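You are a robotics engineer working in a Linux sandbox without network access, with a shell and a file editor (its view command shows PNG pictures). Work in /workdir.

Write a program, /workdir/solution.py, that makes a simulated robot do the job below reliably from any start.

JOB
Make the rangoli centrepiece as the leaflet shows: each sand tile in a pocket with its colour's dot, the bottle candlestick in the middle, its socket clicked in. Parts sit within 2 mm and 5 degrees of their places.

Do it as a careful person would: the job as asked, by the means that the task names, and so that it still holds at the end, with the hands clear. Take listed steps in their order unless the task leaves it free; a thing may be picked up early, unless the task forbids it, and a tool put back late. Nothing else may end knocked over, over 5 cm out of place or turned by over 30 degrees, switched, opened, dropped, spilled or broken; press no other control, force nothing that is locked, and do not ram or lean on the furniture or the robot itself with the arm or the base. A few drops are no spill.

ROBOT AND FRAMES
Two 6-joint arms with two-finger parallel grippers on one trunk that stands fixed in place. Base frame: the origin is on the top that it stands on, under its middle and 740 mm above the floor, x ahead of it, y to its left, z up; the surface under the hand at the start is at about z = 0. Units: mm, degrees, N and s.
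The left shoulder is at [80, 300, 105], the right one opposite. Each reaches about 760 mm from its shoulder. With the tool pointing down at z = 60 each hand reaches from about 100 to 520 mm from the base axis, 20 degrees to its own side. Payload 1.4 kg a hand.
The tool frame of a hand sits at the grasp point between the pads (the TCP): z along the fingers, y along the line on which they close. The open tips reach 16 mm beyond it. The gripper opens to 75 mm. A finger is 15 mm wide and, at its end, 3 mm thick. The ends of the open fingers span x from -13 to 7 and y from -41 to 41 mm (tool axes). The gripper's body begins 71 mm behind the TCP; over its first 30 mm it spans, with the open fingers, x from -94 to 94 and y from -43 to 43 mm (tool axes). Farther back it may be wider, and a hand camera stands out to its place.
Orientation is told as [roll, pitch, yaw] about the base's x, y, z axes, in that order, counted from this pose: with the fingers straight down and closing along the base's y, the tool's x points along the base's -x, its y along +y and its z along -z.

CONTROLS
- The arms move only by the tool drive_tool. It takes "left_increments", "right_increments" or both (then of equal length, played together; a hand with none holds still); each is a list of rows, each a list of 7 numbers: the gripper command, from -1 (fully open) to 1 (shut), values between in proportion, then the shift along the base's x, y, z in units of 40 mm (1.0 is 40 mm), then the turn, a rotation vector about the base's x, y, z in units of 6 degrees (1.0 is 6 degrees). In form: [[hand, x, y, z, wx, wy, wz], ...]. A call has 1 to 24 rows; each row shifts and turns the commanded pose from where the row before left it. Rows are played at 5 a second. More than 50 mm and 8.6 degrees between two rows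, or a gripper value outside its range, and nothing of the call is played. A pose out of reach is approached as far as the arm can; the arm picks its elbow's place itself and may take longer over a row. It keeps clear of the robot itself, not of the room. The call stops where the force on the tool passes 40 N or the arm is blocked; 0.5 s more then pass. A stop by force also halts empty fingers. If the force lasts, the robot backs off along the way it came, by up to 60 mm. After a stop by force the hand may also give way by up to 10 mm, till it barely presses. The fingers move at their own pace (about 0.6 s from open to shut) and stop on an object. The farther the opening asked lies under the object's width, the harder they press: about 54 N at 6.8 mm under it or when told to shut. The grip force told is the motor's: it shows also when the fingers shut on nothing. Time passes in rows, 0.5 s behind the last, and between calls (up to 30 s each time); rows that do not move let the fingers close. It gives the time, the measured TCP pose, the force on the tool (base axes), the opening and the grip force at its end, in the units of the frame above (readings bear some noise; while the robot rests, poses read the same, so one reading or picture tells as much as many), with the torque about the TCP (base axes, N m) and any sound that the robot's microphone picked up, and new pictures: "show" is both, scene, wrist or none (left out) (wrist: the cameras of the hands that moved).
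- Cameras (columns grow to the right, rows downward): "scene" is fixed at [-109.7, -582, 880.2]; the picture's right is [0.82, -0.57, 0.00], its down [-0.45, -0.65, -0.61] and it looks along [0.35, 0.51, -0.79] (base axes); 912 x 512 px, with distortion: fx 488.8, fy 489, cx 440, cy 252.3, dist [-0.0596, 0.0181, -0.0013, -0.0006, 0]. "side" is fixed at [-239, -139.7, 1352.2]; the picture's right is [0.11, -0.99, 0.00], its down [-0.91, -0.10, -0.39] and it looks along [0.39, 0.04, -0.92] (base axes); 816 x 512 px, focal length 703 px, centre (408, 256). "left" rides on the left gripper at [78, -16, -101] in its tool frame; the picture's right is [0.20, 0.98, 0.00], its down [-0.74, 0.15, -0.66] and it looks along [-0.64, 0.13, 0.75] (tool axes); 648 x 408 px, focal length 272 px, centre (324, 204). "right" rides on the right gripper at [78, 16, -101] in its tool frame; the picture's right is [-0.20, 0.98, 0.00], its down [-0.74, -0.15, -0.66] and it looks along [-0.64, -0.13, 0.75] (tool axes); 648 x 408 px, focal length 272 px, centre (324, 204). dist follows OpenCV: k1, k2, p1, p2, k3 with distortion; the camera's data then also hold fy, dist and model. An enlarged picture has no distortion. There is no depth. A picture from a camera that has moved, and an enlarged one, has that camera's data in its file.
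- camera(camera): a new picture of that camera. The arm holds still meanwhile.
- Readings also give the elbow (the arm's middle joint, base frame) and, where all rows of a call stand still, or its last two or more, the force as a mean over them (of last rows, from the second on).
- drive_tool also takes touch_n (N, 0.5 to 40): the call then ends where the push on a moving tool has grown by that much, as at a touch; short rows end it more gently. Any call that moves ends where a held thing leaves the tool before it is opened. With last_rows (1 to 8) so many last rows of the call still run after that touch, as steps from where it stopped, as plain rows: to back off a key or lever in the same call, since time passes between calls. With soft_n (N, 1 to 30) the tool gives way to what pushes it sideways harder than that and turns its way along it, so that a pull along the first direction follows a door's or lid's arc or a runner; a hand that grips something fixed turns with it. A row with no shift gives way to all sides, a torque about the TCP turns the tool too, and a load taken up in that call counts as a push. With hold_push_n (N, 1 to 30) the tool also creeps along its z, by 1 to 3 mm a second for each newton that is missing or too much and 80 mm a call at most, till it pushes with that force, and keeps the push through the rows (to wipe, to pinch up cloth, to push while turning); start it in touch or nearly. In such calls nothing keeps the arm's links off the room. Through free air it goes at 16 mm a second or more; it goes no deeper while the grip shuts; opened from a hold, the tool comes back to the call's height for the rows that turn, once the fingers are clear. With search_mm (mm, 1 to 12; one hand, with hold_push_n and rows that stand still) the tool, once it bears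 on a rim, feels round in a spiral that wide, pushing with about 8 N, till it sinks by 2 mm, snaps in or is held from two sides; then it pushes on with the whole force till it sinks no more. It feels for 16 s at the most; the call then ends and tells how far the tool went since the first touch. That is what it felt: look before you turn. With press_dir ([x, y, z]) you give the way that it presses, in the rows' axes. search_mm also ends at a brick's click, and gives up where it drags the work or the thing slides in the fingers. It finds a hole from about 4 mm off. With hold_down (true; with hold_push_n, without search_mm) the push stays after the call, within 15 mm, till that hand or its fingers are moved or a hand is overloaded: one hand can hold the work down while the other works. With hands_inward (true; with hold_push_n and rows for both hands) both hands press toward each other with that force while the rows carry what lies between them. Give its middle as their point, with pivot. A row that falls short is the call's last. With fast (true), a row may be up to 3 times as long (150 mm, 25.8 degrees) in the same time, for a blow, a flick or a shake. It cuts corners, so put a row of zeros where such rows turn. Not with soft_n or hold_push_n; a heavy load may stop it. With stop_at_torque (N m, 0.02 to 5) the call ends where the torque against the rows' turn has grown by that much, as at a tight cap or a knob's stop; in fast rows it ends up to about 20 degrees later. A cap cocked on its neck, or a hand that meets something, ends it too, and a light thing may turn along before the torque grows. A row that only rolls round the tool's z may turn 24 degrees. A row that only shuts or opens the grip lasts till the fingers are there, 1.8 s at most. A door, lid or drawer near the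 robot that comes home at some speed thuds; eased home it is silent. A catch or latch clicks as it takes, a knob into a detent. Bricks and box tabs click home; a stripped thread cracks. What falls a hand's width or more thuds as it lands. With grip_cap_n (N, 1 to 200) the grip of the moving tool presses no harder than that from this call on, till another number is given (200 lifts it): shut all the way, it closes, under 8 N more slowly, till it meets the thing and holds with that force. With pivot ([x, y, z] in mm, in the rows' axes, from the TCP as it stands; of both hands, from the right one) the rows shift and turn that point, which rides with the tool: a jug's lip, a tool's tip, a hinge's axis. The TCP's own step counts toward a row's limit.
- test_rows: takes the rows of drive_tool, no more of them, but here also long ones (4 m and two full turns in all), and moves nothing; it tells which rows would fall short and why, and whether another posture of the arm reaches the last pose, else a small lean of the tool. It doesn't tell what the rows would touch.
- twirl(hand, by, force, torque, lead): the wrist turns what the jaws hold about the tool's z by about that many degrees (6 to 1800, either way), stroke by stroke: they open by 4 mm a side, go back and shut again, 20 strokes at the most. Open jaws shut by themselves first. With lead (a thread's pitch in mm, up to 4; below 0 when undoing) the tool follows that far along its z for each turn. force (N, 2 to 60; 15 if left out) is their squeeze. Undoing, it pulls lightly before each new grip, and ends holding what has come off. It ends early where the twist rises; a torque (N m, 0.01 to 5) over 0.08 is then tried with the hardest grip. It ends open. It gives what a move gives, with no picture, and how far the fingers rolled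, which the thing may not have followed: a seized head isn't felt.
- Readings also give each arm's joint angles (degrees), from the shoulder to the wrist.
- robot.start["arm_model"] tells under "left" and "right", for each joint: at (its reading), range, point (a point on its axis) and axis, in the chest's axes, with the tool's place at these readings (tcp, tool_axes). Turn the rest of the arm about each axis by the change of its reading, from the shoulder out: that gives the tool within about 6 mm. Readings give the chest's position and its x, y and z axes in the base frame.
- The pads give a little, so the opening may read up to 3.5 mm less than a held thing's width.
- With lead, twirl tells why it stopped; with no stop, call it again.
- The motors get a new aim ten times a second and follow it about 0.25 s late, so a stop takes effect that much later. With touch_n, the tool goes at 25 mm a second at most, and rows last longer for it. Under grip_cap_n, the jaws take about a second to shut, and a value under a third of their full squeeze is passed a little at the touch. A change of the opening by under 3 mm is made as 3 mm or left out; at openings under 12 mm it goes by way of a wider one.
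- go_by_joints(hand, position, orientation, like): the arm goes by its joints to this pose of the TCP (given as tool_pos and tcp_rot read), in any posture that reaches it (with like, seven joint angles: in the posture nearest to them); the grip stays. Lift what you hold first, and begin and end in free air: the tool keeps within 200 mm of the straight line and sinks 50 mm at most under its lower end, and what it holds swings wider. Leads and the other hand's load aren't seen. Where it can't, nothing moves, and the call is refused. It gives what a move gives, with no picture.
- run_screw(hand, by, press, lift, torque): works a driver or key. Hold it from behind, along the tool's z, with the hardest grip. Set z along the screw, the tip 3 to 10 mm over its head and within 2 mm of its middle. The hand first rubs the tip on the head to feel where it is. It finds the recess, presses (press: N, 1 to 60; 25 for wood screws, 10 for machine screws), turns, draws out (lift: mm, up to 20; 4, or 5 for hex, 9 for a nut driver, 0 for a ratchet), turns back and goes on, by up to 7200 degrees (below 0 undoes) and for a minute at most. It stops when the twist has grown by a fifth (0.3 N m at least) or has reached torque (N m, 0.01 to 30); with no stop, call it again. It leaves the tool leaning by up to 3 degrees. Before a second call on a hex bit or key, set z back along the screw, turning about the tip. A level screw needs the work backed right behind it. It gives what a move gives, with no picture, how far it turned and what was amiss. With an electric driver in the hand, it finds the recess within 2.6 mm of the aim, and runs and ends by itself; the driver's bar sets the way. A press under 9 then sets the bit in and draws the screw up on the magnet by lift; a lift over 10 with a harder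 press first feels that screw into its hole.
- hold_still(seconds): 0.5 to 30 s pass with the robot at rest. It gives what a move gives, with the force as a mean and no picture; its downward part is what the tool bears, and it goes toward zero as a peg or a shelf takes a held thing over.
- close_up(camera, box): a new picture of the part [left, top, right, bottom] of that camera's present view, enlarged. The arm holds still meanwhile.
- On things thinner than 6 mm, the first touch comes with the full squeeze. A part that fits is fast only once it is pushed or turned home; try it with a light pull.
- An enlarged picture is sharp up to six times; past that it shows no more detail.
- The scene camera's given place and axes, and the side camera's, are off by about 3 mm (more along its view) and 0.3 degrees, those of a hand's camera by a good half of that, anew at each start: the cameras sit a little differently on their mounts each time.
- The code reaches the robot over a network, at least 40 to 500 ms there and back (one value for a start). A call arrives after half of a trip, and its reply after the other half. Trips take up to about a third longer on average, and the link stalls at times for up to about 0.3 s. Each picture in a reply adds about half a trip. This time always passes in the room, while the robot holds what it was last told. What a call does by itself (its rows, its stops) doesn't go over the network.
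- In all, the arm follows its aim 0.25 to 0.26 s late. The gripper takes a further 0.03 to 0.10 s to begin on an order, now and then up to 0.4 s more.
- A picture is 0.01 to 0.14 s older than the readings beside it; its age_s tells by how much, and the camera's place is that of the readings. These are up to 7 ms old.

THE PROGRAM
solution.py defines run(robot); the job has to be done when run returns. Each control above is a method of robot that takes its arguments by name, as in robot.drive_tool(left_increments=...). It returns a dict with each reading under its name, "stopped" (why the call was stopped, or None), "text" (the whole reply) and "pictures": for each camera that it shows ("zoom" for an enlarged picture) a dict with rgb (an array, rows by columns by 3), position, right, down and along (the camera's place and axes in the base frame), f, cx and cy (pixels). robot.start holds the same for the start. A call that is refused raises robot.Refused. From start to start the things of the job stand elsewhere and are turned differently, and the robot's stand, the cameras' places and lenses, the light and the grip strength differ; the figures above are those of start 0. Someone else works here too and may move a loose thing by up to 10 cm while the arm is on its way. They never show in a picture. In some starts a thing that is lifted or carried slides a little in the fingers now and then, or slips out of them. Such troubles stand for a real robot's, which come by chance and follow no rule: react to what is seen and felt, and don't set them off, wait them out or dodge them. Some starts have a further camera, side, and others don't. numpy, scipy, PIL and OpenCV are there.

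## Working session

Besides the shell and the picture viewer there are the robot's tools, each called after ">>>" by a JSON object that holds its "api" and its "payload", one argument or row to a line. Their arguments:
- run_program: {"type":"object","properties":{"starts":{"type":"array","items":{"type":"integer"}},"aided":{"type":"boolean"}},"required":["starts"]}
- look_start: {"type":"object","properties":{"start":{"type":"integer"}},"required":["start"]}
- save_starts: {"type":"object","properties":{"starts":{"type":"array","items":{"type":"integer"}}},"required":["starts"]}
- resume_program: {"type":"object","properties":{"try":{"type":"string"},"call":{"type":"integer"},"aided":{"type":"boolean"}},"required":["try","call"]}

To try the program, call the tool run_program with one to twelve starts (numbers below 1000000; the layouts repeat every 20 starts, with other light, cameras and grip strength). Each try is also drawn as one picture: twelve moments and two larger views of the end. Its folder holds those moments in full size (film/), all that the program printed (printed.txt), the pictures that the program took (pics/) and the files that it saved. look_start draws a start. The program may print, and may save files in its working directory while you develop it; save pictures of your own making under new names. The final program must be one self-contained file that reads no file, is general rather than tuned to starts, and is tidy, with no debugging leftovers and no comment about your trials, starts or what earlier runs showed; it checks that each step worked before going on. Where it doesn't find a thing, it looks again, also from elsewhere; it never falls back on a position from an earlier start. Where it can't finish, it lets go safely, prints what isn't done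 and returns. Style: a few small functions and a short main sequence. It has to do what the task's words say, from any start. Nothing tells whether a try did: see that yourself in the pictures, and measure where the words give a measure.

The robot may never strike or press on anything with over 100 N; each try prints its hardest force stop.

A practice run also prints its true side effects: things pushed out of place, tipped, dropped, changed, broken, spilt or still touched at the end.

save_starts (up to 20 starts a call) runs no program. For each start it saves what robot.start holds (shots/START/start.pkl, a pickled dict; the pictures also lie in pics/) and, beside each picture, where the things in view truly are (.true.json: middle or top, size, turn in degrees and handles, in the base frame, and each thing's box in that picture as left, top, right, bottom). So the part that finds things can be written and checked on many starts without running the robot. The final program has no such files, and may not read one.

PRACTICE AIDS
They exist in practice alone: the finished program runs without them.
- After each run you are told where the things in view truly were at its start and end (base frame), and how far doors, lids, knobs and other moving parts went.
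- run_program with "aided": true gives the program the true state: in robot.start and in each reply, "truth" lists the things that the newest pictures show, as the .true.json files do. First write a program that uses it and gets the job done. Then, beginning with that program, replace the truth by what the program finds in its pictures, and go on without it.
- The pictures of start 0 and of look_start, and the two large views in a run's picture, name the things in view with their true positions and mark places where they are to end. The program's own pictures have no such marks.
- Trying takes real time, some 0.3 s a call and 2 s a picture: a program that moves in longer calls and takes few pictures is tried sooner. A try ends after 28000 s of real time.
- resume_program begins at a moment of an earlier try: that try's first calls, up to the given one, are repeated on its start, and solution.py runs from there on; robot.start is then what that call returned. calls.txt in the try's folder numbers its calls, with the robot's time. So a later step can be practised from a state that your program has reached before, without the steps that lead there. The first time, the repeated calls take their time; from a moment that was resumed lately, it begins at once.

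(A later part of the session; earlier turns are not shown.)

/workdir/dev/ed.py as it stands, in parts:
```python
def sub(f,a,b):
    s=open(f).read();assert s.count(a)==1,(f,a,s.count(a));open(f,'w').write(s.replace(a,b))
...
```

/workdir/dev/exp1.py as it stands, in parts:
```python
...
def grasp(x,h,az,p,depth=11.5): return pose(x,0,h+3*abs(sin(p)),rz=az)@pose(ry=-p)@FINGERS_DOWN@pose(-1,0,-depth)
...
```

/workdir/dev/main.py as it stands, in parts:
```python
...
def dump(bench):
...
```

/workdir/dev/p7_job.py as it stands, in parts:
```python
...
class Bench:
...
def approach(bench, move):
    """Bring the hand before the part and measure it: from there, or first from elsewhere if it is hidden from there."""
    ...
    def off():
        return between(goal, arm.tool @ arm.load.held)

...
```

```bash
cd /workdir/dev; cat p5_arm.py p6_plan.py
```

```text
# ---------------------------------------------------------------- driving an arm

class Arm:
    """One arm with its gripper and camera. Poses given to it are true ones; its readings are off by its errors."""

    def __init__(self, robot, hand):
        self.robot, self.hand, self.errors, self.gain = robot, hand, ERROR_MEAN.copy(), np.ones(3)
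        self.opening, self.play, self.q, self.load, self.heard = 75, 0, None, None, ""
        self.note(robot.start)
        self.mount = inv(self.reading) @ camera_pose(robot.start["pictures"][hand])
        self.rest = np.array([-45 * SIDE[hand], -55, 115, 80, 0, 0])
        self.neighbour = balls(hand, self.rest) * [1, -1, 1, 1]
        self.walls, self.failures = (680, -650, 650), []

    def note(self, reply):
        roll, pitch, yaw = reply[self.hand + "_tcp_rot"]
        self.reading = pose(*reply[self.hand + "_tool_pos"], rz=yaw) @ pose(ry=pitch) @ pose(rx=roll) @ FINGERS_DOWN
        before, self.q = self.q, joints(self.hand, self.reading)
        if before is not None:
            self.play = np.clip(self.play - (self.q[0] - before[0]) / self.errors[21], -1, 1)
        self.reply, self.width, self.heard = reply, reply[self.hand + "_width"], self.heard + reply.get("heard", "")

    def tool_at(self, q):
        return true_tool(self.hand, self.errors, q, self.play)

    @property
    def tool(self):
        return self.tool_at(self.q)

    def angles(self, T, rounds=3):
        """Motor angles that bring the tool to T."""
        q = joints(self.hand, T)
        for _ in range(rounds if leeway(q) > -8 else 0):
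            q = joints(self.hand, links(self.hand, q)[2] @ inv(self.tool_at(q)) @ T)
        return q

    def body(self):
        """Points of the hand and of what it holds, in the tool's axes."""
        if self.load is None:
            return hand_points(self.hand, round(self.opening))
        return np.vstack([hand_points(self.hand, round(self.width)), apply(self.load.held, SHAPES[self.load.kind].skin)])

    def crowding(self, q, room, body):
        """As the room's, at these angles; the walls, the resting other arm and this arm's own links count too."""
        own, (far, right, left) = balls(self.hand, q), self.walls
        x, y, _, radius = own[8:].T
        clearance = min(gap(own[-2:], own[:8]) - 8, gap(own[8:], self.neighbour) - 20,
                        (np.min([far - x, y - right, left - y], 0) - radius).min())
        hits, price = room.crowding(apply(self.tool_at(q), body))
        return hits + max(0, -clearance), price

    def drive(self, aims, rest=2):
        """Pass through these motor poses."""
        steps = [between(a, b) / [40, 40, 40, 6, 6, 6] for a, b in zip([self.reading] + aims, aims)]
        rows = [[1 - self.opening / 37.5, *map(float, step)] for step in steps + [np.zeros(6)] * rest]
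        for first in range(0, len(rows), 24):
            self.note(self.robot.drive_tool(**{self.hand + "_increments": rows[first:first + 24]}))
            if self.reply["stopped"]:
                raise Trouble(f"the {self.hand} arm was stopped: {self.reply['stopped']}")

    def shift(self, step, pace=12):
        count = int(max(norm(step[:3]) / pace, norm(step[3:]) / 4)) + 1
        self.drive([moved(self.reading, np.array(step) * (k + 1) / count) for k in range(count)])

    def way_to(self, T):
        return between(self.reading, links(self.hand, self.angles(T))[2])

    def settle(self, T, within=1.0):
        """Go straight to T and take up what the soft joints leave over."""
        for attempt in range(6):
            step = self.way_to(T)
            if max(norm(step[:3]), norm(step[3:])) < within:
                return
            if attempt > 1 and norm(step[:3]) > 5:
                raise Trouble(f"the {self.hand} arm does not get to its place")
            self.shift(step * (1 if attempt == 0 or norm(step[:3]) > 3 else 0.7))

    def swing(self, corners):
        """Go by the joints through these motor angles."""
        legs = [waypoints(self.hand, a, b, 28, 7.5) for a, b in zip([self.q] + corners, corners)]
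        self.drive([links(self.hand, q)[2] for leg in legs for q in leg], rest=5)

    def grip(self, opening):
        self.opening = min(opening, 75)
        self.drive([])

    def look(self, points=None):
        """A picture, enlarged round the points if any are given."""
        if points is None:
            return View(self, self.robot.camera(camera=self.hand)["pictures"][self.hand])
        lens = self.robot.start["pictures"][self.hand]
        size = np.array(lens["rgb"].shape[1::-1])
        P = apply(inv(self.tool @ self.mount @ pose(*self.errors[15:21])), points)
        pixels = np.clip(P[:, :2] / np.maximum(P[:, 2:], 1) * lens["f"] + [lens["cx"], lens["cy"]], 0, size)
        half = size / 2 * np.clip(((np.ptp(pixels, axis=0) + 24) / size).max(), 0.2, 0.95)
        middle = np.clip((pixels.min(0) + pixels.max(0)) / 2, half, size - half)
        box = np.r_[middle - half, middle + half].tolist()
        return View(self, self.robot.close_up(camera=self.hand, box=box)["pictures"]["zoom"])


def waypoints(hand, a, b, mm, degrees):
    """Joint angles from a to b, at most so far apart at the tool."""
    probes = [links(hand, q)[2] for q in np.linspace(a, b, 8)]
    steps = np.array([between(A, B) for A, B in zip(probes, probes[1:])]) * 7
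    count = int(max(norm(steps[:, :3], axis=1).max() / mm, norm(steps[:, 3:], axis=1).max() / degrees)) + 1
    return np.linspace(a, b, count + 1)[1:]


def route(arm, goal, room):
    """Motor angles to pass on a short, clear way to the goal; the shoulder lifts the hand over what stands between."""
    body = arm.body()
    allowed = max(arm.crowding(q, room, body)[0] for q in (arm.q, goal))

    @cache
    def price(a, b):
        steps = waypoints(arm.hand, a, b, 10, 4)
        hits, near = np.transpose([arm.crowding(q, room, body) for q in steps])
        return len(steps) + 5 * near.sum() + 1000 * hits.sum() if hits.max() <= allowed else np.inf

    def lifted(q, lift, fold):
        return tuple(np.r_[q[0], np.maximum(q[1:] + fold * (arm.rest - q)[1:] - [lift, 0, 0, 0, 0], JOINT_LOW[1:])])

    best, least = None, np.inf
    for fold in (0, 0.3, 0.7):
        for up, down in sorted(product((0, 3, 6, 10, 16, 24, 34), repeat=2), key=sum):
            way = [tuple(arm.q), lifted(arm.q, up, fold), lifted(goal, down, fold), tuple(goal)]
            cost = price(*way[:2]) + price(*way[2:])
            if cost + len(waypoints(arm.hand, *way[1:3], 10, 4)) < least and cost + price(*way[1:3]) < least:
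                best, least = way, cost + price(*way[1:3])
        if least < 1000:
            break
    if best is None:
        raise Trouble(f"there is no clear way for the {arm.hand} arm")
    return [np.array(q) for q in dict.fromkeys(best)][1:]


def viewpoint(arm, target, room, rng):
    """Motor angles of some clear pose whose camera looks at the target, from near and from above if it can."""
    buried = room.crowding(target[None])[0]
    for far in np.linspace(0, 1, 8000) ** 0.7:
        sight = pose(*target, *rng.normal(size=2) * (10 + 30 * far)) @ pose(rz=rng.uniform(0, 360)) @ FINGERS_DOWN
        aside = pose(rx=-rng.uniform(12, 25), ry=rng.normal() * 12)
        camera = sight @ pose(z=-rng.uniform(190, 260 + 500 * far)) @ aside
        q = joints(arm.hand, camera @ inv(arm.mount))
        if leeway(q) > 4 and arm.crowding(q, room, arm.body() + [0, 0, 10]) == (0, 0) and (
                buried or room.crowding(np.linspace(target, camera[:3, 3], 60))[0] == 0):
            return q
    raise Trouble(f"the {arm.hand} camera cannot be brought to see there")


# ---------------------------------------------------------------- choosing how to move a part

STANDOFF, LIFT = pose(z=-35), 18


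def grasps(width, height, depth=11.5, turns=(0,), along=(0,), price=0):
    """Tool poses in the part's axes; the pads meet the part at this height, so far beyond the TCP."""
    return [SimpleNamespace(width=width, opening=min(width + 14, 75) * (width > 0), price=price + abs(pitch) / 20,
                            T=pose(rz=turn) @ pose(x * (-1 if turn == 180 else 1), 0, height + 3 * abs(sin(pitch)), ry=-pitch)
                            @ FINGERS_DOWN @ pose(-1, 0, -depth))
            for turn, x, pitch in product(turns, along, (-28, -20, -10, 0, 10, 20, 28, 35, 45))]


GRASPS = {"petal": grasps(30, 13, turns=(0, 180), along=(6,)) + grasps(30, 17.5, turns=(0, 180), along=(6,), price=8)
          + grasps(55.6, 13, turns=(90, -90), price=8),
          "diamond": grasps(24, 13, price=0.5) + grasps(20.6, 13, turns=(31, -31)) + grasps(39.6, 13, turns=(90,), price=4)
          + grasps(20.6, 13, turns=(31, -31), along=(-7, 7), price=4)
          + grasps(20.6, 17.5, turns=(31, -31), along=(-7, 0, 7), price=9),
          "bottle": grasps(27, 134, 4), "ring": grasps(46, 7.5), "socket": grasps(26, 28, 10), "dish": grasps(56, 7.5),
          "candle": grasps(20, 55, 7)}
# The shut fingertips on top of a part that is low enough to be slid.
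TIPS = {form: grasps(0, height + 1, 16, range(0, 360, 20), along) for form, height, along in [
    ("petal", 18, (0,)), ("diamond", 18, (0,)), ("ring", 12, (-19, 19)), ("dish", 3, (-20, 20))]}
# The turns about its upright axis under which a part looks the same.
ALIKE = {"petal": [0], "diamond": [0, 180], **{kind: range(0, 360, 15) for kind in PROFILES}}


def form_of(kind):
    return kind.split()[-1]


def price_of(arm, way, T, room, then):
    """How awkward a grasp is at a part's pose T, on the way there and after the shift that follows; inf if barred."""
    tool = T @ way.T
    if leeway(joints(arm.hand, tool)) < -2:
        return np.inf
    price = way.price + 10 * sum(norm(between(tool, failed)) < 12 for failed in arm.failures)
    for P in (tool, tool @ STANDOFF, then @ tool):
        q = arm.angles(P, 1)
        hits, near = arm.crowding(q, room, hand_points(arm.hand, round(way.opening))) if leeway(q) > 2 else (1, 0)
        if hits > 0:
            return np.inf
        price += near / 4 + 2 / leeway(q) + abs(q[5]) / 600
    return price


def holds(arm, kind, T, room, rise, among=None):
    """For each grasp that works on a part at T and above it: its least price, and the part's pose turned to suit."""
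    ways, turned = GRASPS[form_of(kind)], [T @ pose(rz=turn) for turn in ALIKE[form_of(kind)]]
    best = {k: min(((price_of(arm, ways[k], U, room, pose(z=rise)), U) for U in turned), key=lambda hold: hold[0])
            for k in (range(len(ways)) if among is None else among)}
    return {k: hold for k, hold in best.items() if hold[0] < np.inf}


def moves(arm, part, takes, place, sets):
    """The ways to bring a part to a place with one grasp."""
    return [SimpleNamespace(price=takes[k][0] + sets[k][0], arm=arm, part=part, place=place, start=takes[k][1],
                            goal=sets[k][1], index=k, grasp=GRASPS[form_of(part.kind)][k]) for k in takes.keys() & sets.keys()]


def slides(arms, part, room):
    """The ways to slide a hemmed-in part a little, each priced with the grasp that it makes possible."""
    foot, found = apply(part.T, SHAPES[part.kind].skin) + [0, 0, 3], []
    for step in circle(0, 0, 22)[::3] if form_of(part.kind) in TIPS else []:
        if max(room.crowding(foot + [*step * k, 0])[0] for k in (0.6, 1, 1.4)) == 0:
            goal = pose(*step) @ part.T
            then = min([40] + [hold[0] for arm in arms for hold in holds(arm, part.kind, goal, room, LIFT).values()])
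            found += [SimpleNamespace(price=then + 12 + price_of(arm, way, part.T, room, pose(*step * 1.4)), arm=arm, part=part,
                                      place=None, start=part.T, goal=goal, index=0, grasp=way)
                      for arm, way in product(arms, TIPS[form_of(part.kind)])]
    return [move for move in found if move.price < np.inf]
```

```bash
cd /workdir/dev; cat p7_job.py p9_dev.py; cat ../solution.py sim.py
```

```text
# ---------------------------------------------------------------- the bench: what is known, and looking for it

# Swing, shoulder, elbow, wrist turn and roll of the right arm for a first look over the table.
SURVEY = [(-45, -15, 60, -20, 90), (-10, -30, 90, -20, 90), (25, -15, 60, -20, 90), (60, -10, 60, -20, 90),
          (50, -20, 100, 0, 0), (60, -5, 70, 20, -90), (25, -35, 90, 20, -90), (-10, -5, 70, 20, -90),
          (-45, -30, 90, 20, -90), (-20, -25, 100, 0, 0)]
# Each part of the candlestick: its foot's height over the slate's top, and how far it slides down to get there.
STACK = {"bottle": (-6, 6), "ring": (102, 42), "socket": (132, 12), "dish": (148, 22), "candle": (150, 20)}
# How far the pose of a part that rests, or is held, is usually off what is known of it.
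RESTING, HELD = [3, 3, 1.5, 0.4, 0.4, 4], [1.2, 0.8, 1.2, 1.2, 2, 2]
STEPS = ["petal", "diamond", *STACK]
CANDLESTICK = Shape(CIRCLE, PROFILES["bottle"][:-2] + [(r, z + 138, colour) for r, z, colour in PROFILES["socket"][4:]])
SLATE = prism(circle(0, 0, SLATE_RADIUS), SLATE_TOP)


class Bench:
    """The arms, the slate with its places, the furniture and the parts."""

    def __init__(self, arms):
        self.arms, self.rng = arms, np.random.default_rng(1)
        self.slate, self.places, self.parts, self.doubts, self.tall = None, [], [], [], []
        self.fixed = np.maximum(165, np.minimum(2.1 * (MAP_POINTS[..., 0] - 465), 300))

    def solids(self, without=()):
        """The parts, the slate and the taller furniture."""
        return ([(SHAPES[part.kind], part.T) for part in self.parts if not any(part is other for other in without)]
                + ([] if self.slate is None else [(SLATE, self.slate @ pose(z=-SLATE_TOP))]) + self.tall)

    def heights(self, without=()):
        return np.maximum(self.fixed, height_map(self.solids(without)))

    def rim(self, z=0, radius=SLATE_RADIUS):
        return apply(self.slate, np.insert(circle(0, 0, radius), 2, z, axis=1))

    def room_at(self, T, part=None):
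        """The room for a hand that takes or sets a part at T; high up on the candlestick, that is not in its way."""
        return Room(self.heights([part] + [p for p in self.parts if p.place and p.kind in STACK and T[2, 3] > 60]))

    def floor(self, point):
        """The height of what a part would stand on there; None off the work area."""
        if norm(point[:2] - self.slate[:2, 3]) < SLATE_RADIUS:
            return SLATE_TOP
        height = np.median(self.fixed[cells(circle(*point[:2], 12))])
        return min(height, TRAY_FLOOR) if height < 20 and self.table[cells(point)] else None

    def wary_room(self):
        """The room with allowance for the tall parts that may stand anywhere."""
        lost = [SHAPES[kind].height + 15 for kind in ("bottle", "candle") if self.missing(kind) > 0]
        return Room(np.maximum(self.heights(), max(lost, default=0)))

    def travel(self, arm, goal, room=None):
        """Take one arm to these motor angles, with the other one out of the way."""
        room = room or Room(self.heights())
        for other in self.arms:
            if other is not arm and np.abs(other.q - other.rest).max() > 5:
                other.swing(route(other, other.rest, room))
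        arm.swing(route(arm, goal, room))

    def look_at(self, arm, target, points=None):
        room = self.wary_room()
        self.travel(arm, viewpoint(arm, target, room, self.rng), room)
        return arm.look(points)

    def survey(self):
        room = self.wary_room()
        for arm in self.arms:
            side = SIDE[arm.hand]
            for swing, shoulder, elbow, turn, roll in SURVEY:
                self.travel(arm, np.array([side * swing, shoulder, elbow, 84, side * turn, side * roll]), room)
                yield arm.look()

    def explore(self):
        """Calibrate on the slate, first from high up and then from nearer, and map the table."""
        for arm in self.arms:
            arm.errors = ERROR_MEAN.copy()
        views, sightings, known = list(self.survey()), [], 0
        for wanted in (4, 5):
            for arm in self.arms:
                for _ in range(wanted):
                    sightings += self.sight_slate(views[known:])
                    known = len(views)
                    if self.slate is None:
                        raise Trouble("the slate was not found")
                    views.append(self.look_at(arm, self.slate[:3, 3], self.rim()))
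            self.slate = calibrate(self.arms, sightings, self.slate)
            for view in views:
                view.update()
            self.map_table(views)
            self.places = self.read_places([view for view, _ in sightings])
            self.take_stock(views)
            log('slate', F(between(np.eye(4), self.slate)))
        log('parts', [(p.kind, F(p.T[:3, 3], 0), round(heading(p.T)), round(float(p.score), 2)) for p in self.parts])

    def map_table(self, views):
        """Note the furniture and the table's extent; walls may stand along its edges."""
        self.green, self.parts = ever_seen(views, "green"), []
        solids, table = furniture(self.green), convex(cv2.erode(self.green, np.ones((15, 15)))) > 0
        self.tall = [solid for solid in solids if solid[0].height > 20]
        self.fixed = np.maximum(height_map(solids), leaflet_heights(views, self.green | (height_map(solids) > 0)))
        self.table = table & (MAP_POINTS[..., 0] > 60) & (MAP_POINTS[..., 0] < 680)
        x, y, _ = MAP_POINTS[table].T
        for arm in self.arms:
            arm.walls = max(x.max(), 680), min(y.min(), -650), max(y.max(), 650)

    def sight_slate(self, views):
        sightings = []
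        for view in views:
            S = see_slate([view], self.slate)
            if S is not None:
                self.slate = pose(*S[:2, 3], SLATE_TOP, rz=heading(S)) if self.slate is None else self.slate
                sightings.append((view, inv(view.T) @ S))
        return sightings

    def read_places(self, views):
        """The pockets, each for the colour that its dot shows, and the places of the candlestick's parts."""
        places = []
        for form, colours, first, radius, dot in [("petal", ("yellow", "red"), 0, 70, 74),
                                                  ("diamond", ("white", "blue"), 30, 95, 95)]:
            turns = range(first, 360, 60)
            dots = apply(self.slate, [(dot * cos(turn), dot * sin(turn), -POCKET_DEPTH) for turn in turns])
            votes = [sum(sample(view.mask(colour), view.pixels(dots)).astype(int) for view in views) for colour in colours]
            places += [SimpleNamespace(kind=f"{colours[choice]} {form}", T=pose(rz=turn) @ pose(radius, 0, -POCKET_DEPTH),
                                       slide=POCKET_DEPTH) for turn, choice in zip(turns, np.argmax(votes, 0))]
        return places + [SimpleNamespace(kind=kind, T=pose(z=z), slide=slide) for kind, (z, slide) in STACK.items()]

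    def missing(self, kind):
        return sum(place.kind == kind for place in self.places) - sum(part.kind == kind for part in self.parts)

    def open_places(self):
        return [place for place in self.places if not any(part.place is place for part in self.parts)]

    def follow_slate(self, S):
        """Take note if the slate, seen at S, has been moved with all that is on it; tells whether it has."""
        if S is None or norm(between(self.slate, S)[[0, 1, 5]] * [1, 1, 2]) < 8:
            return False
        log('SLATE MOVED', F(between(self.slate, S)))
        self.slate = pose(*S[:2, 3], SLATE_TOP, rz=heading(S))
        for part in self.parts:
            part.T = self.slate @ part.place.T if part.place else part.T
        return True

    def is_gone(self, part, views):
        """Whether the pictures that should show the part show neither its colours nor its edges."""
        others = self.solids([part])
        shares = {view: colour_share(view, part.kind, part.T, others) for view in views}
        views = [view for view in views if shares[view] is not None and view.scale(part.T[:3, 3]) > 1]
        return bool(views) and max(shares[view] for view in views) < 0.15 and fit_edges(
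            views, SHAPES[part.kind], part.T, RESTING, 6, others)[1] < 0.5

    def take_stock(self, views):
        """Forget the parts that are gone and add those that are newly seen; tells whether anything has changed."""
        before = [id(self.slate), *map(id, self.parts)]
        self.follow_slate(see_slate(views[-1:], self.slate))
        for part in [part for part in self.parts if self.is_gone(part, views)]:
            log('gone', part.kind, F(part.T[:3, 3], 0))
            self.forget(part)
        for kind, colours in KEYS:
            sights = [sight for view in views * (self.missing(kind) > 0)
                      for sight in sightings_of(view, kind, colours, self.floor)]
            for sight in sorted(sights, key=lambda sight: -sight.score):
                if self.missing(kind) > 0 and not self.explained(sight):
                    sight.score = confirm(sight, views, self.tall) * sight.score ** (0.25 * (kind != 'bottle'))
                    (self.parts if sight.score > 0.68 else self.doubts).append(sight)
        return before != [id(self.slate), *map(id, self.parts)]

    def explained(self, sight):
        return any(explains(part, sight) for part in self.parts)

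    def forget(self, part):
        """Strike a part off, and note where to look for it first."""
        self.parts = [other for other in self.parts if other is not part]
        self.doubts += [SimpleNamespace(kind=part.kind, T=pose(*self.rng.normal(size=2) * off) @ part.T, score=2 - off / 100)
                        for off in (0, 30, 60)]

    def search(self):
        """Look round till no part is missing: where one may be, then where the table was hidden, then all over."""
        unseen = (self.green == 0) & (self.heights() == 0) & self.table & (MAP_POINTS[..., 0] < 620)
        for attempt in range(30):
            lost = [kind for kind in SHAPES if self.missing(kind) > 0]
            self.doubts = sorted((doubt for doubt in self.doubts if doubt.kind in lost), key=lambda doubt: doubt.score)
            if not lost:
                return
            if attempt in (12, 24):
                self.take_stock(list(self.survey()))
                continue
            if self.doubts and self.doubts[-1].score > self.rng.uniform(0.3, 0.7):
                target = self.doubts.pop().T[:3, 3]
            else:
                target = MAP_POINTS.reshape(-1, 3)[cv2.blur(np.float32(unseen), (15, 15)).argmax()]
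            log('search', lost, F(target, 0))
            unseen &= norm(MAP_POINTS - target, axis=2) > 70
            with suppress(Trouble):
                arm = min(self.arms, key=lambda arm: norm(target - arm_base(arm.hand)))
                self.take_stock([self.look_at(arm, np.r_[target[:2], 15])])
        raise Trouble("not found: " + ", ".join(lost))

    def free_spots(self):
        """Level places on the table or a tray with room for any part."""
        heights = self.heights()
        reach = cv2.getStructuringElement(cv2.MORPH_ELLIPSE, (41, 41))
        level = (cv2.dilate(heights, reach) == cv2.erode(heights, reach)) & (
            (heights == TRAY_FLOOR) | (cv2.erode(self.green, reach) > 0))
        return np.c_[MAP_POINTS[level][:, :2], heights[level]][::23]

    def lift(self, part):
        """How far a part has to rise to be clear of what it stands in or on."""
        return LIFT + (STACK[part.kind][1] if part.kind in STACK and part.T[2, 3] > 60 else 0)

    def plan(self, wanted):
        """The best next move toward filling one of these places; what lies loose on the slate goes first."""
        loose = [part for part in self.parts if part.place is None]
        parts = ([part for part in loose if norm((part.T - self.slate)[:2, 3]) < SLATE_RADIUS][:1]
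                 or [part for part in loose if any(place.kind == part.kind for place in wanted)])
        places = [place for place in self.open_places() if any(place.kind == part.kind for part in parts)]
        room = self.room_at(self.slate @ places[0].T, parts[0] if len(parts) == 1 else None)
        sets = [(arm, place, holds(arm, place.kind, self.slate @ place.T, room, place.slide + LIFT))
                for place, arm in product(places, self.arms)]
        rooms = [self.room_at(part.T, part) for part in parts]
        takes = [(arm, part, holds(arm, part.kind, part.T, room, self.lift(part)))
                 for part, room in zip(parts, rooms) for arm in self.arms]
        options = [move for (arm, part, take), (other, place, set_) in product(takes, sets)
                   if arm is other and part.kind == place.kind and places[0].kind.endswith(form_of(wanted[0].kind))
                   for move in moves(arm, part, take, place, set_)]
        if all(move.price > 16 for move in options):
            options += self.detours([take for take in takes if take[2]], [set_ for set_ in sets if set_[2]])
        if all(hold[0] > 14 for _, _, take in takes for hold in take.values()):
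            options += [move for part, room in zip(parts, rooms) for move in slides(self.arms, part, room)]
        if not options:
            raise Trouble(f"no arm can bring the {parts[0].kind} to its place")
        return min(options, key=lambda move: move.price + self.rng.uniform(0, 0.5))

    def detours(self, takes, sets):
        """Moves to a free spot from which one arm or the other can bring the part home."""
        pairs = [(take, set_) for take, set_ in product(takes, sets) if take[1].kind == set_[1].kind]
        room, spots, options = Room(self.heights()), self.free_spots(), []
        for _ in range(1500 * bool(pairs)):
            (arm, part, take), (other, place, set_) = pairs[self.rng.integers(len(pairs))]
            ways = norm(spots - part.T[:3, 3], axis=1) + norm(spots - (self.slate @ place.T)[:3, 3], axis=1)
            pick = min(self.rng.integers(len(spots), size=8), key=lambda k: ways[k])
            T = pose(*spots[pick], rz=self.rng.uniform(0, 360))
            first = moves(arm, part, take, None, holds(arm, part.kind, T, room, LIFT, take))
            then = first and moves(other, part, holds(other, part.kind, T, room, LIFT, set_), place, set_)
            if then:
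                options.append(min(first, key=lambda move: move.price))
                options[-1].price += min(move.price for move in then) + ways[pick] / 100
            if len(options) > 25:
                break
        return options


# ---------------------------------------------------------------- moving a part

def corners_of(kind, T):
    return apply(T, SHAPES[kind].skin)


def measure_part(bench, arm, part, wide):
    """The part's pose from a wide picture and an enlarged one, or None if they do not show it."""
    others, shape = bench.solids([part]), SHAPES[part.kind]
    T, share = fit_edges([wide], shape, part.T, RESTING, 7, others)
    if share > 0.35:
        T, share = fit_edges([arm.look(corners_of(part.kind, T))], shape, T, [1.5, 1.5, 1.5, 0.4, 0.4, 2], 3, others)
    log(' at', F(between(part.T, T)), round(share, 2))
    return T if share > 0.48 else None


def measure_load(arm):
    """Find anew how the part sits in the fingers; between the pads it can mainly slide, and turn about their line."""
    part = arm.load
    view = arm.look(corners_of(part.kind, arm.tool @ part.held))
    view.T, view.tool = inv(view.tool) @ view.T, np.eye(4)
    T, share = fit_edges([view], SHAPES[part.kind], part.held, HELD, 6)
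    if share < 0.45:
        T, share = fit_edges([view], SHAPES[part.kind], part.held, [5, 1, 5, 1.5, 10, 3], 12)
        share -= 0.2
    log(' held', F(between(part.held, T)), round(share, 2))
    if share < 0.45:
        raise Trouble(f"the {part.kind} cannot be made out in the fingers")
    part.held = T


def measure_slate(bench, arm):
    """The slate's pose as this camera has it now; once the bottle stands on it, that serves as the mark."""
    S = see_slate([arm.look()], bench.slate)
    log(' slate', S is not None and F(between(bench.slate, S)))
    if bench.follow_slate(S):
        raise Trouble("the slate has been moved")
    stack = {part.kind: part for part in bench.parts if part.place and part.kind in STACK}
    if arm.load.kind in STACK and stack:
        T = (bench.slate if S is None else S) @ stack["bottle"].place.T
        view = arm.look(apply(T @ pose(z=55), prism(circle(0, 0, 27), 115).skin))
        others = bench.solids([stack["bottle"], stack.get("socket")]) + [(SHAPES[arm.load.kind], arm.tool @ arm.load.held)]
        B, share = fit_edges([view], CANDLESTICK if "socket" in stack else SHAPES["bottle"], T, [3, 3, 2, 0.7, 0.7, 0.1], 5, others)
        log(' bottle', F(between(T, B)), round(share, 2))
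        S = B @ inv(stack["bottle"].place.T) if share > 0.5 else None
    if S is None:
        raise Trouble(f"the place for the {arm.load.kind} cannot be made out")
    return S


def let_go(arm, width):
    arm.grip(width + 14)
    arm.load = None
    arm.shift(np.r_[arm.tool[:3, :3] @ STANDOFF[:3, 3], 0, 0, 0])


def approach(bench, move):
    """Bring the hand before the part and measure it: from there, or first from elsewhere if it is hidden from there."""
    arm, part, before = move.arm, move.part, move.grasp.T @ STANDOFF
    arm.opening, part.T = move.grasp.opening, move.start
    eye = apply(part.T @ before, arm.mount[:3, 3])
    screened = hidden(corners_of(part.kind, part.T), eye, triangles_of(bench.tall)).mean() > 0.3
    if screened:
        wide = bench.look_at(arm, apply(part.T, [0, 0, SHAPES[part.kind].height + 3]))
    else:
        bench.travel(arm, arm.angles(part.T @ before))
        wide = arm.look()
    if bench.take_stock([wide]):
        raise Trouble("something has been moved")
    T = measure_part(bench, arm, part, wide)
    if T is None:
        bench.forget(part)
        raise Trouble(f"the {part.kind} is not where it was")
    part.T = T
    if price_of(arm, move.grasp, T, bench.room_at(T, part), pose()) == np.inf and norm(between(move.start, T)) > 3:
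        raise Trouble(f"the {part.kind} needs another grasp")
    if screened:
        bench.travel(arm, arm.angles(T @ before))


def slide(bench, move):
    """Set the shut fingertips on the part and draw it along; the soft wrist trails, so go by the readings."""
    arm, part, step = move.arm, move.part, between(move.start, move.goal)
    start = part.T @ move.grasp.T
    with suppress(Trouble):
        arm.settle(pose(z=3) @ start)
        arm.shift([0, 0, -8, 0, 0, 0], 3)
        for _ in range(8):
            if between(start, arm.tool) @ step < 0.9 * step @ step:
                arm.shift(step / 4, 3)
        log(' slid', F(between(start, arm.tool)), arm.reply[arm.hand + '_force'])
    arm.shift([0, 0, 25, 0, 0, 0], 6)
    arm.failures.append(start)
    part.T = move.goal
    bench.forget(part)


def pick_up(bench, move):
    """Grip the part and lift it."""
    arm, part, way = move.arm, move.part, move.grasp
    with suppress(Trouble):
        arm.settle(part.T @ way.T @ pose(z=-14), 1.5)
        arm.settle(part.T @ way.T, 0.8)
        log(' grasp', F(between(part.T @ way.T, arm.tool)))
        arm.grip(0)
    bench.forget(part)
    log(' width', arm.width)
    if not -5 < arm.width - way.width < 2:
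        arm.failures.append(part.T @ way.T)
        let_go(arm, max(way.width, arm.width - 10))
        raise Trouble(f"the fingers missed the {part.kind}")
    arm.load, part.held, part.index = part, inv(arm.tool) @ part.T, move.index
    arm.shift([0, 0, bench.lift(part), 0, 0, 0], 6)


def press_home(arm, goal):
    """Lower the held part until it bears, a socket until it snaps in; tells whether it is home."""
    def off():
        return between(goal, arm.tool @ arm.load.held)

    arm.heard, snaps = "", arm.load.kind == "socket" and goal[2, 3] > 60
    log(' over', F(off()))
    with suppress(Trouble):
        arm.shift([0, 0, -off()[2] - 4, 0, 0, 0], 3)
        for _ in range(8 if snaps else 2):
            log(' down', F(off()), arm.reply[arm.hand + '_force'], arm.heard)
            if "snap" in arm.heard if snaps else off()[2] < 1:
                return True
            arm.shift(np.r_[-0.7 * off()[:2], -2.5, 0, 0, 0])
    log(' down', F(off()), arm.reply[arm.hand + '_force'], arm.heard, arm.reply['stopped'])
    return "snap" in arm.heard if snaps else off()[2] < 2


def set_in(bench, move):
    """Bring the held part over its place, line it up and press it home."""
    arm, part = move.arm, move.part
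    above = pose(z=move.place.slide + LIFT) @ move.goal
    bench.travel(arm, arm.angles(above @ inv(part.held)))
    for _ in range(3):
        measure_load(arm)
        goal = measure_slate(bench, arm) @ inv(bench.slate) @ move.goal
        arm.settle(pose(z=move.place.slide + 8) @ goal @ inv(part.held), 1.5)
        arm.settle(pose(z=move.place.slide + 3) @ goal @ inv(part.held), 0.6)
        if press_home(arm, goal):
            return release(bench, arm, goal, move.place)
        arm.shift([0, 0, move.place.slide + 8, 0, 0, 0])
        arm.settle(above @ inv(part.held), 2)
    raise Trouble(f"the {part.kind} does not go into its place")


def set_aside(bench, arm, goal):
    """Stand the held part on a free spot."""
    bench.travel(arm, arm.angles(pose(z=LIFT) @ goal @ inv(arm.load.held)))
    with suppress(Trouble):
        measure_load(arm)
    arm.settle(pose(z=6) @ goal @ inv(arm.load.held), 1.5)
    press_home(arm, goal)
    release(bench, arm, goal, None)


def release(bench, arm, goal, place):
    """Let go and look; the part counts as placed only if it is seen to sit right."""
    part = arm.load
    arm.shift([0, 0, 2, 0, 0, 0])
    let_go(arm, arm.width + 1)
    part.T, bench.doubts = goal, []
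    bench.parts.append(part)
    wide = arm.look()
    T = measure_part(bench, arm, part, wide)
    if T is None and (colour_share(wide, part.kind, goal, bench.solids([part])) or 0) < 0.5:
        bench.forget(part)
        raise Trouble(f"the {part.kind} has not stayed where it was put")
    part.T = goal if T is None else T
    off = between(goal, part.T)
    if place and norm(off[:2]) < 4 and abs(off[2]) < 3 and norm(off[3:5]) < 4:
        part.place, part.T = place, bench.slate @ place.T
    elif place:
        raise Trouble(f"the {part.kind} does not sit right")


def carry_out(bench, move):
    arm, part = move.arm, move.part
    log('MOVE', part.kind, arm.hand, F(move.start[:3, 3], 0), '->', 'home' if move.place else 'aside' if move.grasp.width else 'slide', F(move.goal[:3, 3], 0), round(move.price, 1), move.index, F(arm.angles(move.start @ move.grasp.T), 0), F(arm.angles(move.goal @ move.grasp.T), 0))
    approach(bench, move)
    if move.grasp.width == 0:
        return slide(bench, move)
    pick_up(bench, move)
    if move.place:
        set_in(bench, move)
    else:
        set_aside(bench, move.arm, move.goal)


def free_hand(bench, arm):
    """After trouble: note a part that has slipped out, or stand the held one on the nearest free spot."""
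    part = arm.load
    arm.grip(0)
    if arm.width < 12:
        part.T, arm.load, bench.doubts = arm.tool @ part.held, None, []
        log('SLIPPED', part.kind, F(part.T[:3, 3], 0), arm.heard)
        return bench.forget(part)
    room = Room(bench.heights())
    for spot in sorted(bench.free_spots(), key=lambda spot: norm(spot - arm.tool[:3, 3])):
        for _, goal in holds(arm, part.kind, pose(*spot, rz=bench.rng.uniform(0, 360)), room, LIFT, [part.index]).values():
            return set_aside(bench, arm, goal)
    let_go(arm, arm.width)


# ---------------------------------------------------------------- the job

def next_step(bench):
    """Do the next thing that the leaflet asks for; tells whether all is done."""
    for arm in bench.arms:
        if arm.load:
            free_hand(bench, arm)
    for step in STEPS:
        if places := [place for place in bench.open_places() if place.kind.endswith(step)]:
            bench.search()
            carry_out(bench, bench.plan(places))
            return False
    arm = min(bench.arms, key=lambda arm: norm(bench.slate[:3, 3] - arm_base(arm.hand)))
    bench.take_stock([bench.look_at(arm, point, bench.rim()) for point in bench.rim(20, 80)[::12]])
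    return not bench.open_places()


def run(robot):
    arms, bench, troubles, done = [Arm(robot, hand) for hand in SIDE], None, [], False
    for arm in arms:
        arm.swing([np.r_[arm.q[0], -15, arm.q[2:]], arm.rest])
    while not done and len(troubles) < 20:
        try:
            if bench is None:
                fresh = Bench(arms)
                fresh.explore()
                bench = fresh
                dump(bench)
            done = next_step(bench)
        except (Trouble, robot.Refused) as trouble:
            log('TROUBLE', trouble)
            bench and dump(bench)
            troubles.append(trouble)
    if not done:
        print("Not finished:", troubles[-1], bench and [place.kind for place in bench.open_places()])
    for arm in arms * bool(bench):
        with suppress(Trouble):
            if arm.load:
                free_hand(bench, arm)
            bench.travel(arm, arm.rest)


def F(a, n=2):
    return np.round(a, n).tolist() if n else np.round(a).astype(int).tolist()


REC = [None]


def log(*a):
    if REC[0]:
        with open('notes.txt', 'a') as f:
            print(f'[{REC[0].n}]', *a, file=f)
    else:
        print(*a)


def dump(bench):
    import copy, pickle
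    if REC[0]:
        b = copy.copy(bench)
        b.arms = [copy.copy(a) for a in b.arms]
        for a in b.arms:
            a.robot = a.reply = None
            if a.load:
                a.load = SimpleNamespace(**{**vars(a.load), 'view': None})
        b.parts = [SimpleNamespace(**{**vars(p), 'view': None}) for p in b.parts]
        b.doubts, b.fixed = [], b.fixed.astype(np.float16)
        pickle.dump(b, open(f'bench{REC[0].n}.pkl', 'wb'))
import os,sys,traceback,time,json,pickle
os.environ['OMP_NUM_THREADS']=os.environ['OPENBLAS_NUM_THREADS']='1'
sys.path.insert(0,'/workdir/dev')
import main
from kin import Rec
def run(robot):
    fresh=robot.start['time_s']<.1
    main.REC[0]=robot=Rec(robot)
    try:
        if fresh: main.run(robot)
        else:
            import resume;resume.go(robot)
    except Exception:
        main.log(traceback.format_exc());print('CRASH',traceback.format_exc()[-200:])
    main.log('cpu',time.process_time())
from off import *
import pickle,time,sys
def simulate(b,name):
    t=time.time();out=[]
    for a in b.arms: a.q=a.rest
    for form in STEPS:
        while places:=[p for p in b.places if p.kind.endswith(form) and not any(x.place is p for x in b.parts)]:
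            try:
                m=b.plan(places);arm,part=m.arm,m.part;arm.opening=m.grasp.opening
                for o in b.arms:
                    if o is not arm and abs(o.q-o.rest).max()>5: route(o,o.rest,Room(b.heights()));o.q=o.rest
                route(arm,arm.angles(m.start@m.grasp.T@STANDOFF),Room(b.heights()))
                b.forget(part);arm.load=part;part.held=inv(m.grasp.T);arm.width=m.grasp.width;arm.q=arm.angles(pose(z=LIFT)@m.start@m.grasp.T)
                route(arm,arm.angles(pose(z=m.place.slide+LIFT if m.place else LIFT)@m.goal@m.grasp.T),Room(b.heights()))
                arm.load=None;arm.q=arm.angles(m.goal@m.grasp.T@STANDOFF);part.T=m.goal;part.place=m.place;b.parts.append(part)
                out.append(f"{form[0]}{arm.hand[0].upper()}{'' if m.place else '*'}{m.price:.0f}")
            except Trouble as e:
                out.append(str(e));b.arms[0].load=b.arms[1].load=None;break
    print(name,round(time.time()-t),*out,flush=True)
if __name__=='__main__':
    D=pickle.load(open('surv2.pkl','rb'))
    for r in list(D)[:6]: simulate(bench_of(r,D),r)
```

```bash
cd /workdir/dev; cat ed.py off.py res0.py resume.py t35.py lean.py show.py; cat kin.py | head -80
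```

```text
def sub(f,a,b):
    s=open(f).read();assert s.count(a)==1,(f,a,s.count(a));open(f,'w').write(s.replace(a,b))
def cut(f,a,b,new):
    """replace from a up to (not including) b"""
    s=open(f).read();i=s.index(a);j=s.index(b,i+1) if b else len(s);open(f,'w').write(s[:i]+new+s[j:])
"""offline helpers"""
import os,glob,json,numpy as np
os.environ['OMP_NUM_THREADS']='1'
from io_ import load,pic
from PIL import Image
np.set_printoptions(precision=2,suppress=True,linewidth=200)
_src=''.join(open(f).read() for f in sorted(glob.glob('/workdir/dev/p[0-9]_*.py')))
open('/workdir/dev/main.py','w').write(_src)
from main import *
import main
def fake_arms(L):
    A={}
    for h in('left','right'):
        r=L[0]['r'];rx,ry,rz=r[h+'_tcp_rot']
        T=pose(*r[h+'_tool_pos'],rz=rz)@pose(ry=ry)@pose(rx=rx)@FINGERS_DOWN
        A[h]=SimpleNamespace(hand=h,width=75,play=0,errors=ERROR_MEAN.copy(),mount=inv(T)@camera_pose(pic(L[0]['pics'][h])),gain=np.ones(3))
    return A
def views_of(L,A):
    V={}
    for e in L[1:]:
        for h in A:
            if h+'_width' in e['r']: A[h].width=e['r'][h+'_width']
        for c,f in e['pics'].items():
            h=e['kw'].get('camera') if c=='zoom' else c
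            if h in A: V[e['n']]=View(A[h],pic(f))
    return V
def truth(s):
    seen={}
    for f in glob.glob(f'/workdir/shots/{s%20}/pics/*.true.json'):
        for t in json.load(open(f))['things']: seen[(t['name'],tuple(t['centre']))]=t
    return list(seen.values())
def save(ims,cols,name='a'):
    h=max(i.shape[0] for i in ims);w=max(i.shape[1] for i in ims);W=np.zeros((h*((len(ims)+cols-1)//cols),w*cols,3),np.uint8)
    for k,i in enumerate(ims): W[(k//cols)*h:(k//cols)*h+i.shape[0],(k%cols)*w:(k%cols)*w+i.shape[1]]=i
    Image.fromarray(W).save(f'/workdir/v/{name}.png')
def cal_run(name,ns=None):
    L=load(name);A=fake_arms(L);V=views_of(L,A);S=None;sg=[]
    for n,v in V.items():
        if v.f>300 or (ns and n not in ns): continue
        s=see_slate([v],S)
        if s is not None:
            S=s if S is None else S;sg.append((v,inv(v.T)@s))
    S=calibrate(list(A.values()),sg,S)
    for v in V.values(): v.update()
    return L,A,V,S,sg
def overlay(view,items,k=1.0,fingers=False):
    im=cv2.resize(view.rgb,None,fx=k,fy=k,interpolation=cv2.INTER_CUBIC)
    for shape,T in items:
        eye=view.T[:3,3];P=shape.edges(T,eye)[0]
        P=P[in_sight(view,P,items)]
        for p in (view.pixels(P)+.5)*k-.5:
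            if abs(p).max()<5000: cv2.circle(im,tuple(np.round(p*16).astype(int)),20,(0,255,255),-1,cv2.LINE_AA,4)
    if fingers:
        for t in blockers(view,[]): cv2.polylines(im,[np.round((view.pixels(t)+.5)*k).astype(np.int32)],True,(255,0,255),1)
    return im
def bench_of(r,D=None):
    import pickle
    D=D or pickle.load(open('/workdir/dev/surv2.pkl','rb'));A,V,S=D[r]
    L=load(r);st=dict(L[0]['r']);st['pictures']={k:pic(v) for k,v in L[0]['pics'].items()}
    b=Bench([Arm(SimpleNamespace(start=st),h) for h in SIDE]);b.slate=S;V=list(V.values());[v.__dict__.pop('colours',0) for v in V];b.map_table(V)
    for a in b.arms: a.errors=A[a.hand].errors
    b.places=b.read_places(V);b.take_stock(V);b.V=V
    return b
def map_pic(b,box,k=6):
    H=b.heights();im=np.dstack([np.clip(H*8,0,255),b.green*70,np.clip(H*2,0,255)]).astype(np.uint8)
    (i0,i1),(j0,j1)=cells(np.array([[box[0],box[2]],[box[1],box[3]]]))
    return cv2.resize(im[i0:i1,j0:j1][::-1,::-1].copy(),None,fx=k,fy=k,interpolation=0)
def replay(run):
    """views of a run with the calibration that it used"""
    import pickle
    L=load(run);A=fake_arms(L);fs=sorted(glob.glob(f'/workdir/runs/{run}/bench*.pkl'),key=lambda f:int(f.split('bench')[-1][:-4]))
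    b=pickle.load(open(fs[0],'rb'))
    for a in b.arms: A[a.hand].errors=a.errors
    b.fixed=b.fixed.astype(np.float32)
    return L,views_of(L,A),b
from main import *
import main,pickle
from io_ import load,pic
def restore(robot,run,call):
    L=load(run);robot.start={**L[0]['r'],'pictures':{k:pic(v) for k,v in L[0]['pics'].items()}}
    b=pickle.load(open(f'/workdir/runs/{run}/bench{call}.pkl','rb'));b.fixed=b.fixed.astype(np.float32)
    r=robot.hold_still(seconds=.5)
    for a in b.arms: a.robot=robot;a.note(r)
    return b
from res0 import *
def go(robot):
    r=robot.hold_still(seconds=.5);print(r['text'][:700])
    robot.camera(camera='scene')
    with suppress(Exception): robot.camera(camera='side')
from off import *
import pickle
def last_bench(run):
    fs=sorted(glob.glob(f'/workdir/runs/{run}/bench*.pkl'),key=lambda f:int(f.split('bench')[-1][:-4]))
    b=pickle.load(open(fs[-1],'rb'));b.fixed=b.fixed.astype(np.float32);return b
HARD=[('012_start4','blue diamond'),('012_start5','white diamond'),('012_start12','white diamond'),('012_start11','ring')]
if __name__=='__main__':
  ims=[]
  for run,kind in HARD:
    b=last_bench(run);p=[p for p in b.parts if p.kind==kind and not p.place];print(run,[F(between(np.eye(4),x.T),1) for x in p])
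    x,y=p[0].T[:2,3];ims.append(map_pic(b,[x-100,x+100,y-100,y+100],4))
    L=load(run);ims.append(cv2.resize(pic(L[0]['pics']['scene'])['rgb'],(712,400)))
  save(ims,4)
from off import *
import kin,sys
for run in sorted(os.listdir('../runs')):
    if not run.startswith(tuple(sys.argv[1:])): continue
    L=[json.loads(l) for l in open(f'../runs/{run}/log.jsonl')];last=-9
    for e in L:
        for k,v in e['r'].items():
            if 'leant' in k or 'out of reach' in k and e['n']-last>1 and 'meet' in v:
                print(run,e['n'],k[:50],'|',str(v)[:70],'| L',F(kin.joints('left',e['r']),0),'R',F(kin.joints('right',e['r']),0));last=e['n']
import sys
from off import *
L=load(sys.argv[1]);a,b=map(int,sys.argv[2:4]);ims=[]
for e in L[a:b+1]:
    r=e['r']
    if e['call']=='drive_tool' or e['call']=='hold_still':
        h='left' if 'left_increments' in e['kw'] else 'right'
        rows=np.array(e['kw'].get(h+'_increments',[[0]*7]))
        print(e['n'],h[0],len(rows),F(rows[:,1:4].sum(0)*40,1),'pos',r[h+'_tool_pos'],'F',r[h+'_force'],'w',r[h+'_width'],r['stopped'] or '',{k:v for k,v in e['kw'].items() if 'incr' not in k} or '',r.get('sound',''))
    for c,f in e['pics'].items():
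        im=pic(f)['rgb'];im=cv2.resize(im,(600,round(600*im.shape[0]/im.shape[1])),interpolation=cv2.INTER_AREA);cv2.putText(im,str(e['n']),(5,25),0,.8,(0,255,255),2);ims.append(im)
if ims: save(ims[:12],3)
import numpy as np, json
from scipy.spatial.transform import Rotation as Ro
SIDE={'left':-1,'right':1}
L1,L2,L3,BEND=264.05,252.25,74.0,13.77
TCP=np.array([44.0,0,166.3])
LO=np.array([-145,-86,4,-87,-86,-116.]);HI=np.array([145,116,173,87,86,116.])
DOWN=np.diag([-1.,1,-1])
def rot(ax,deg): return Ro.from_euler(ax,deg,degrees=True).as_matrix()
def pose(R,p):
    T=np.eye(4);T[:3,:3]=R;T[:3,3]=p;return T
def fk(hand,q):
    a,b,c,d,e,g=q
    u=lambda t:np.array([np.sin(np.radians(t)),0,np.cos(np.radians(t))])
    Rz=rot('z',a)
    W=np.array([60,-300*SIDE[hand],105])+Rz@(np.array([20,0,0])+L1*u(b)+L2*u(b+c-BEND)+L3*u(b+c+d))
    R=Rz@rot('y',b+c+d)@rot('x',e)@rot('z',g)
    return pose(R,W+R@TCP)
def ik(hand,T):
    R=T[:3,:3];W=T[:3,3]-R@TCP-np.array([60,-300*SIDE[hand],105])
    a=np.degrees(np.arctan2(W[1],W[0]))
    th,e,g=Ro.from_matrix(rot('z',-a)@R).as_euler('YXZ',degrees=True);th%=360
    x=np.hypot(W[0],W[1])-20-L3*np.sin(np.radians(th));z=W[2]-L3*np.cos(np.radians(th))
    k=(x*x+z*z-L1*L1-L2*L2)/(2*L1*L2)
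    if abs(k)>1: return None
    el=np.arccos(k);b=np.degrees(np.arctan2(x,z)-np.arctan2(L2*np.sin(el),L1+L2*np.cos(el)))
    c=np.degrees(el)+BEND
    return np.array([a,b,c,th-b-c,e,g])
def margin(q): return -99 if q is None else min((q-LO).min(),(HI-q).min())
def joints(hand,r):
    j=r[hand+'_joint angles'];s=SIDE[hand]
    return np.array([s*j[0],j[1],j[3],j[4],s*(j[5]-90),s*j[6]])
def read(hand,r):
    return pose(rot('xyz',r[hand+'_tcp_rot'])@DOWN,r[hand+'_tool_pos'])
def tp(x,y,z,yaw=0,pitch=0,roll=0):
    return pose(rot('z',yaw)@rot('y',-pitch)@rot('x',roll)@DOWN,[x,y,z])
def diff(A,B):
    return np.r_[B[:3,3]-A[:3,3],np.degrees(Ro.from_matrix(B[:3,:3]@A[:3,:3].T).as_rotvec())]
class Rec:
    def __init__(s,robot):
        s.r=robot;s.n=0;s.start=robot.start;s.Refused=robot.Refused;s.f=open('log.jsonl','w');s.put('start',{},robot.start)
    def put(s,name,kw,r):
        d={k:v for k,v in r.items() if k not in('pictures',)}
        d['cams']=list(r.get('pictures',{}) or {})
        s.f.write(json.dumps({'n':s.n,'call':name,'kw':kw,'r':d},default=lambda o:o.tolist())+'\n');s.f.flush()
    def __getattr__(s,name):
        def f(**kw):
            r=getattr(s.r,name)(**kw);s.n+=1;s.put(name,kw,r);return r
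        return f
class Arm:
    def __init__(s,robot,hand):
        s.robot=robot;s.hand=hand;s.r=robot.start;s.cmd=read(hand,s.r);s.grip=-1
    @property
    def T(s): return read(s.hand,s.r)
    @property
    def q(s): return joints(s.hand,s.r)
    def play(s,poses,still=0,**kw):
        rows=[]
        for P in poses:
            d=diff(s.cmd,P);rows.append([s.grip,*(d[:3]/40),*(d[3:]/6)]);s.cmd=P
        rows+=[[s.grip,0,0,0,0,0,0]]*still
        for i in range(0,len(rows),24):
            k=dict(kw)
            if i+24<len(rows): k.pop('show',None)
            s.r=s.robot.drive_tool(**{s.hand+'_increments':[[float(x) for x in r] for r in rows[i:i+24]]},**k)
        return s.r
    def goq(s,q,**kw):
        q0=ik(s.hand,s.cmd);q=np.array(q,float)
        n=1
        while True:
            P=[fk(s.hand,q0+(q-q0)*t) for t in np.linspace(0,1,n+1)]
            D=np.array([diff(a,b) for a,b in zip(P,P[1:])])
            if np.linalg.norm(D[:,:3],axis=1).max()<35 and np.linalg.norm(D[:,3:],axis=1).max()<8: break
            n+=1
        return s.play(P[1:],**kw)
    def go(s,T,**kw):
        q=ik(s.hand,T);assert margin(q)>-1,q
        return s.goq(q,**kw)
    def line(s,T,step=30,**kw):
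        d=diff(s.cmd,T);n=int(max(np.linalg.norm(d[:3])/step,np.linalg.norm(d[3:])/8))+1
        A=s.cmd
```

```bash
cd /workdir/dev; python - <<'E'
from ed import *
sub('p7_job.py','''    if place and norm(off[:2]) < 4 and abs(off[2]) < 3 and norm(off[3:5]) < 4:
''','''    if place and (part.kind == "socket" or norm(off[:2]) < 4 and abs(off[2]) < 3 and norm(off[3:5]) < 4):
''')
sub('p7_job.py','''    approach(bench, move)
    if move.grasp.width == 0''','''    dump(bench)
    approach(bench, move)
    if move.grasp.width == 0''')
E
python -c "import off"; df -h /workdir | tail -1; du -sh ../runs; ls -la ../runs/012_start0/*.pkl
```

```text
/dev/vda        252G  4.4G   77G   6% /
1.7G	../runs
-rw-r--r-- 1 agent agent 1548328 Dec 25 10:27 ../runs/012_start0/bench376.pkl
-rw-r--r-- 1 agent agent 1548329 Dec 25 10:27 ../runs/012_start0/bench379.pkl
-rw-r--r-- 1 agent agent 1548328 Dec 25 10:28 ../runs/012_start0/bench381.pkl
-rw-r--r-- 1 agent agent 1548329 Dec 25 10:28 ../runs/012_start0/bench387.pkl
-rw-r--r-- 1 agent agent 1548328 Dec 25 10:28 ../runs/012_start0/bench396.pkl
-rw-r--r-- 1 agent agent 1549643 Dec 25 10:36 ../runs/012_start0/bench576.pkl
-rw-r--r-- 1 agent agent 1546659 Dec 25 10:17 ../runs/012_start0/bench92.pkl
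```

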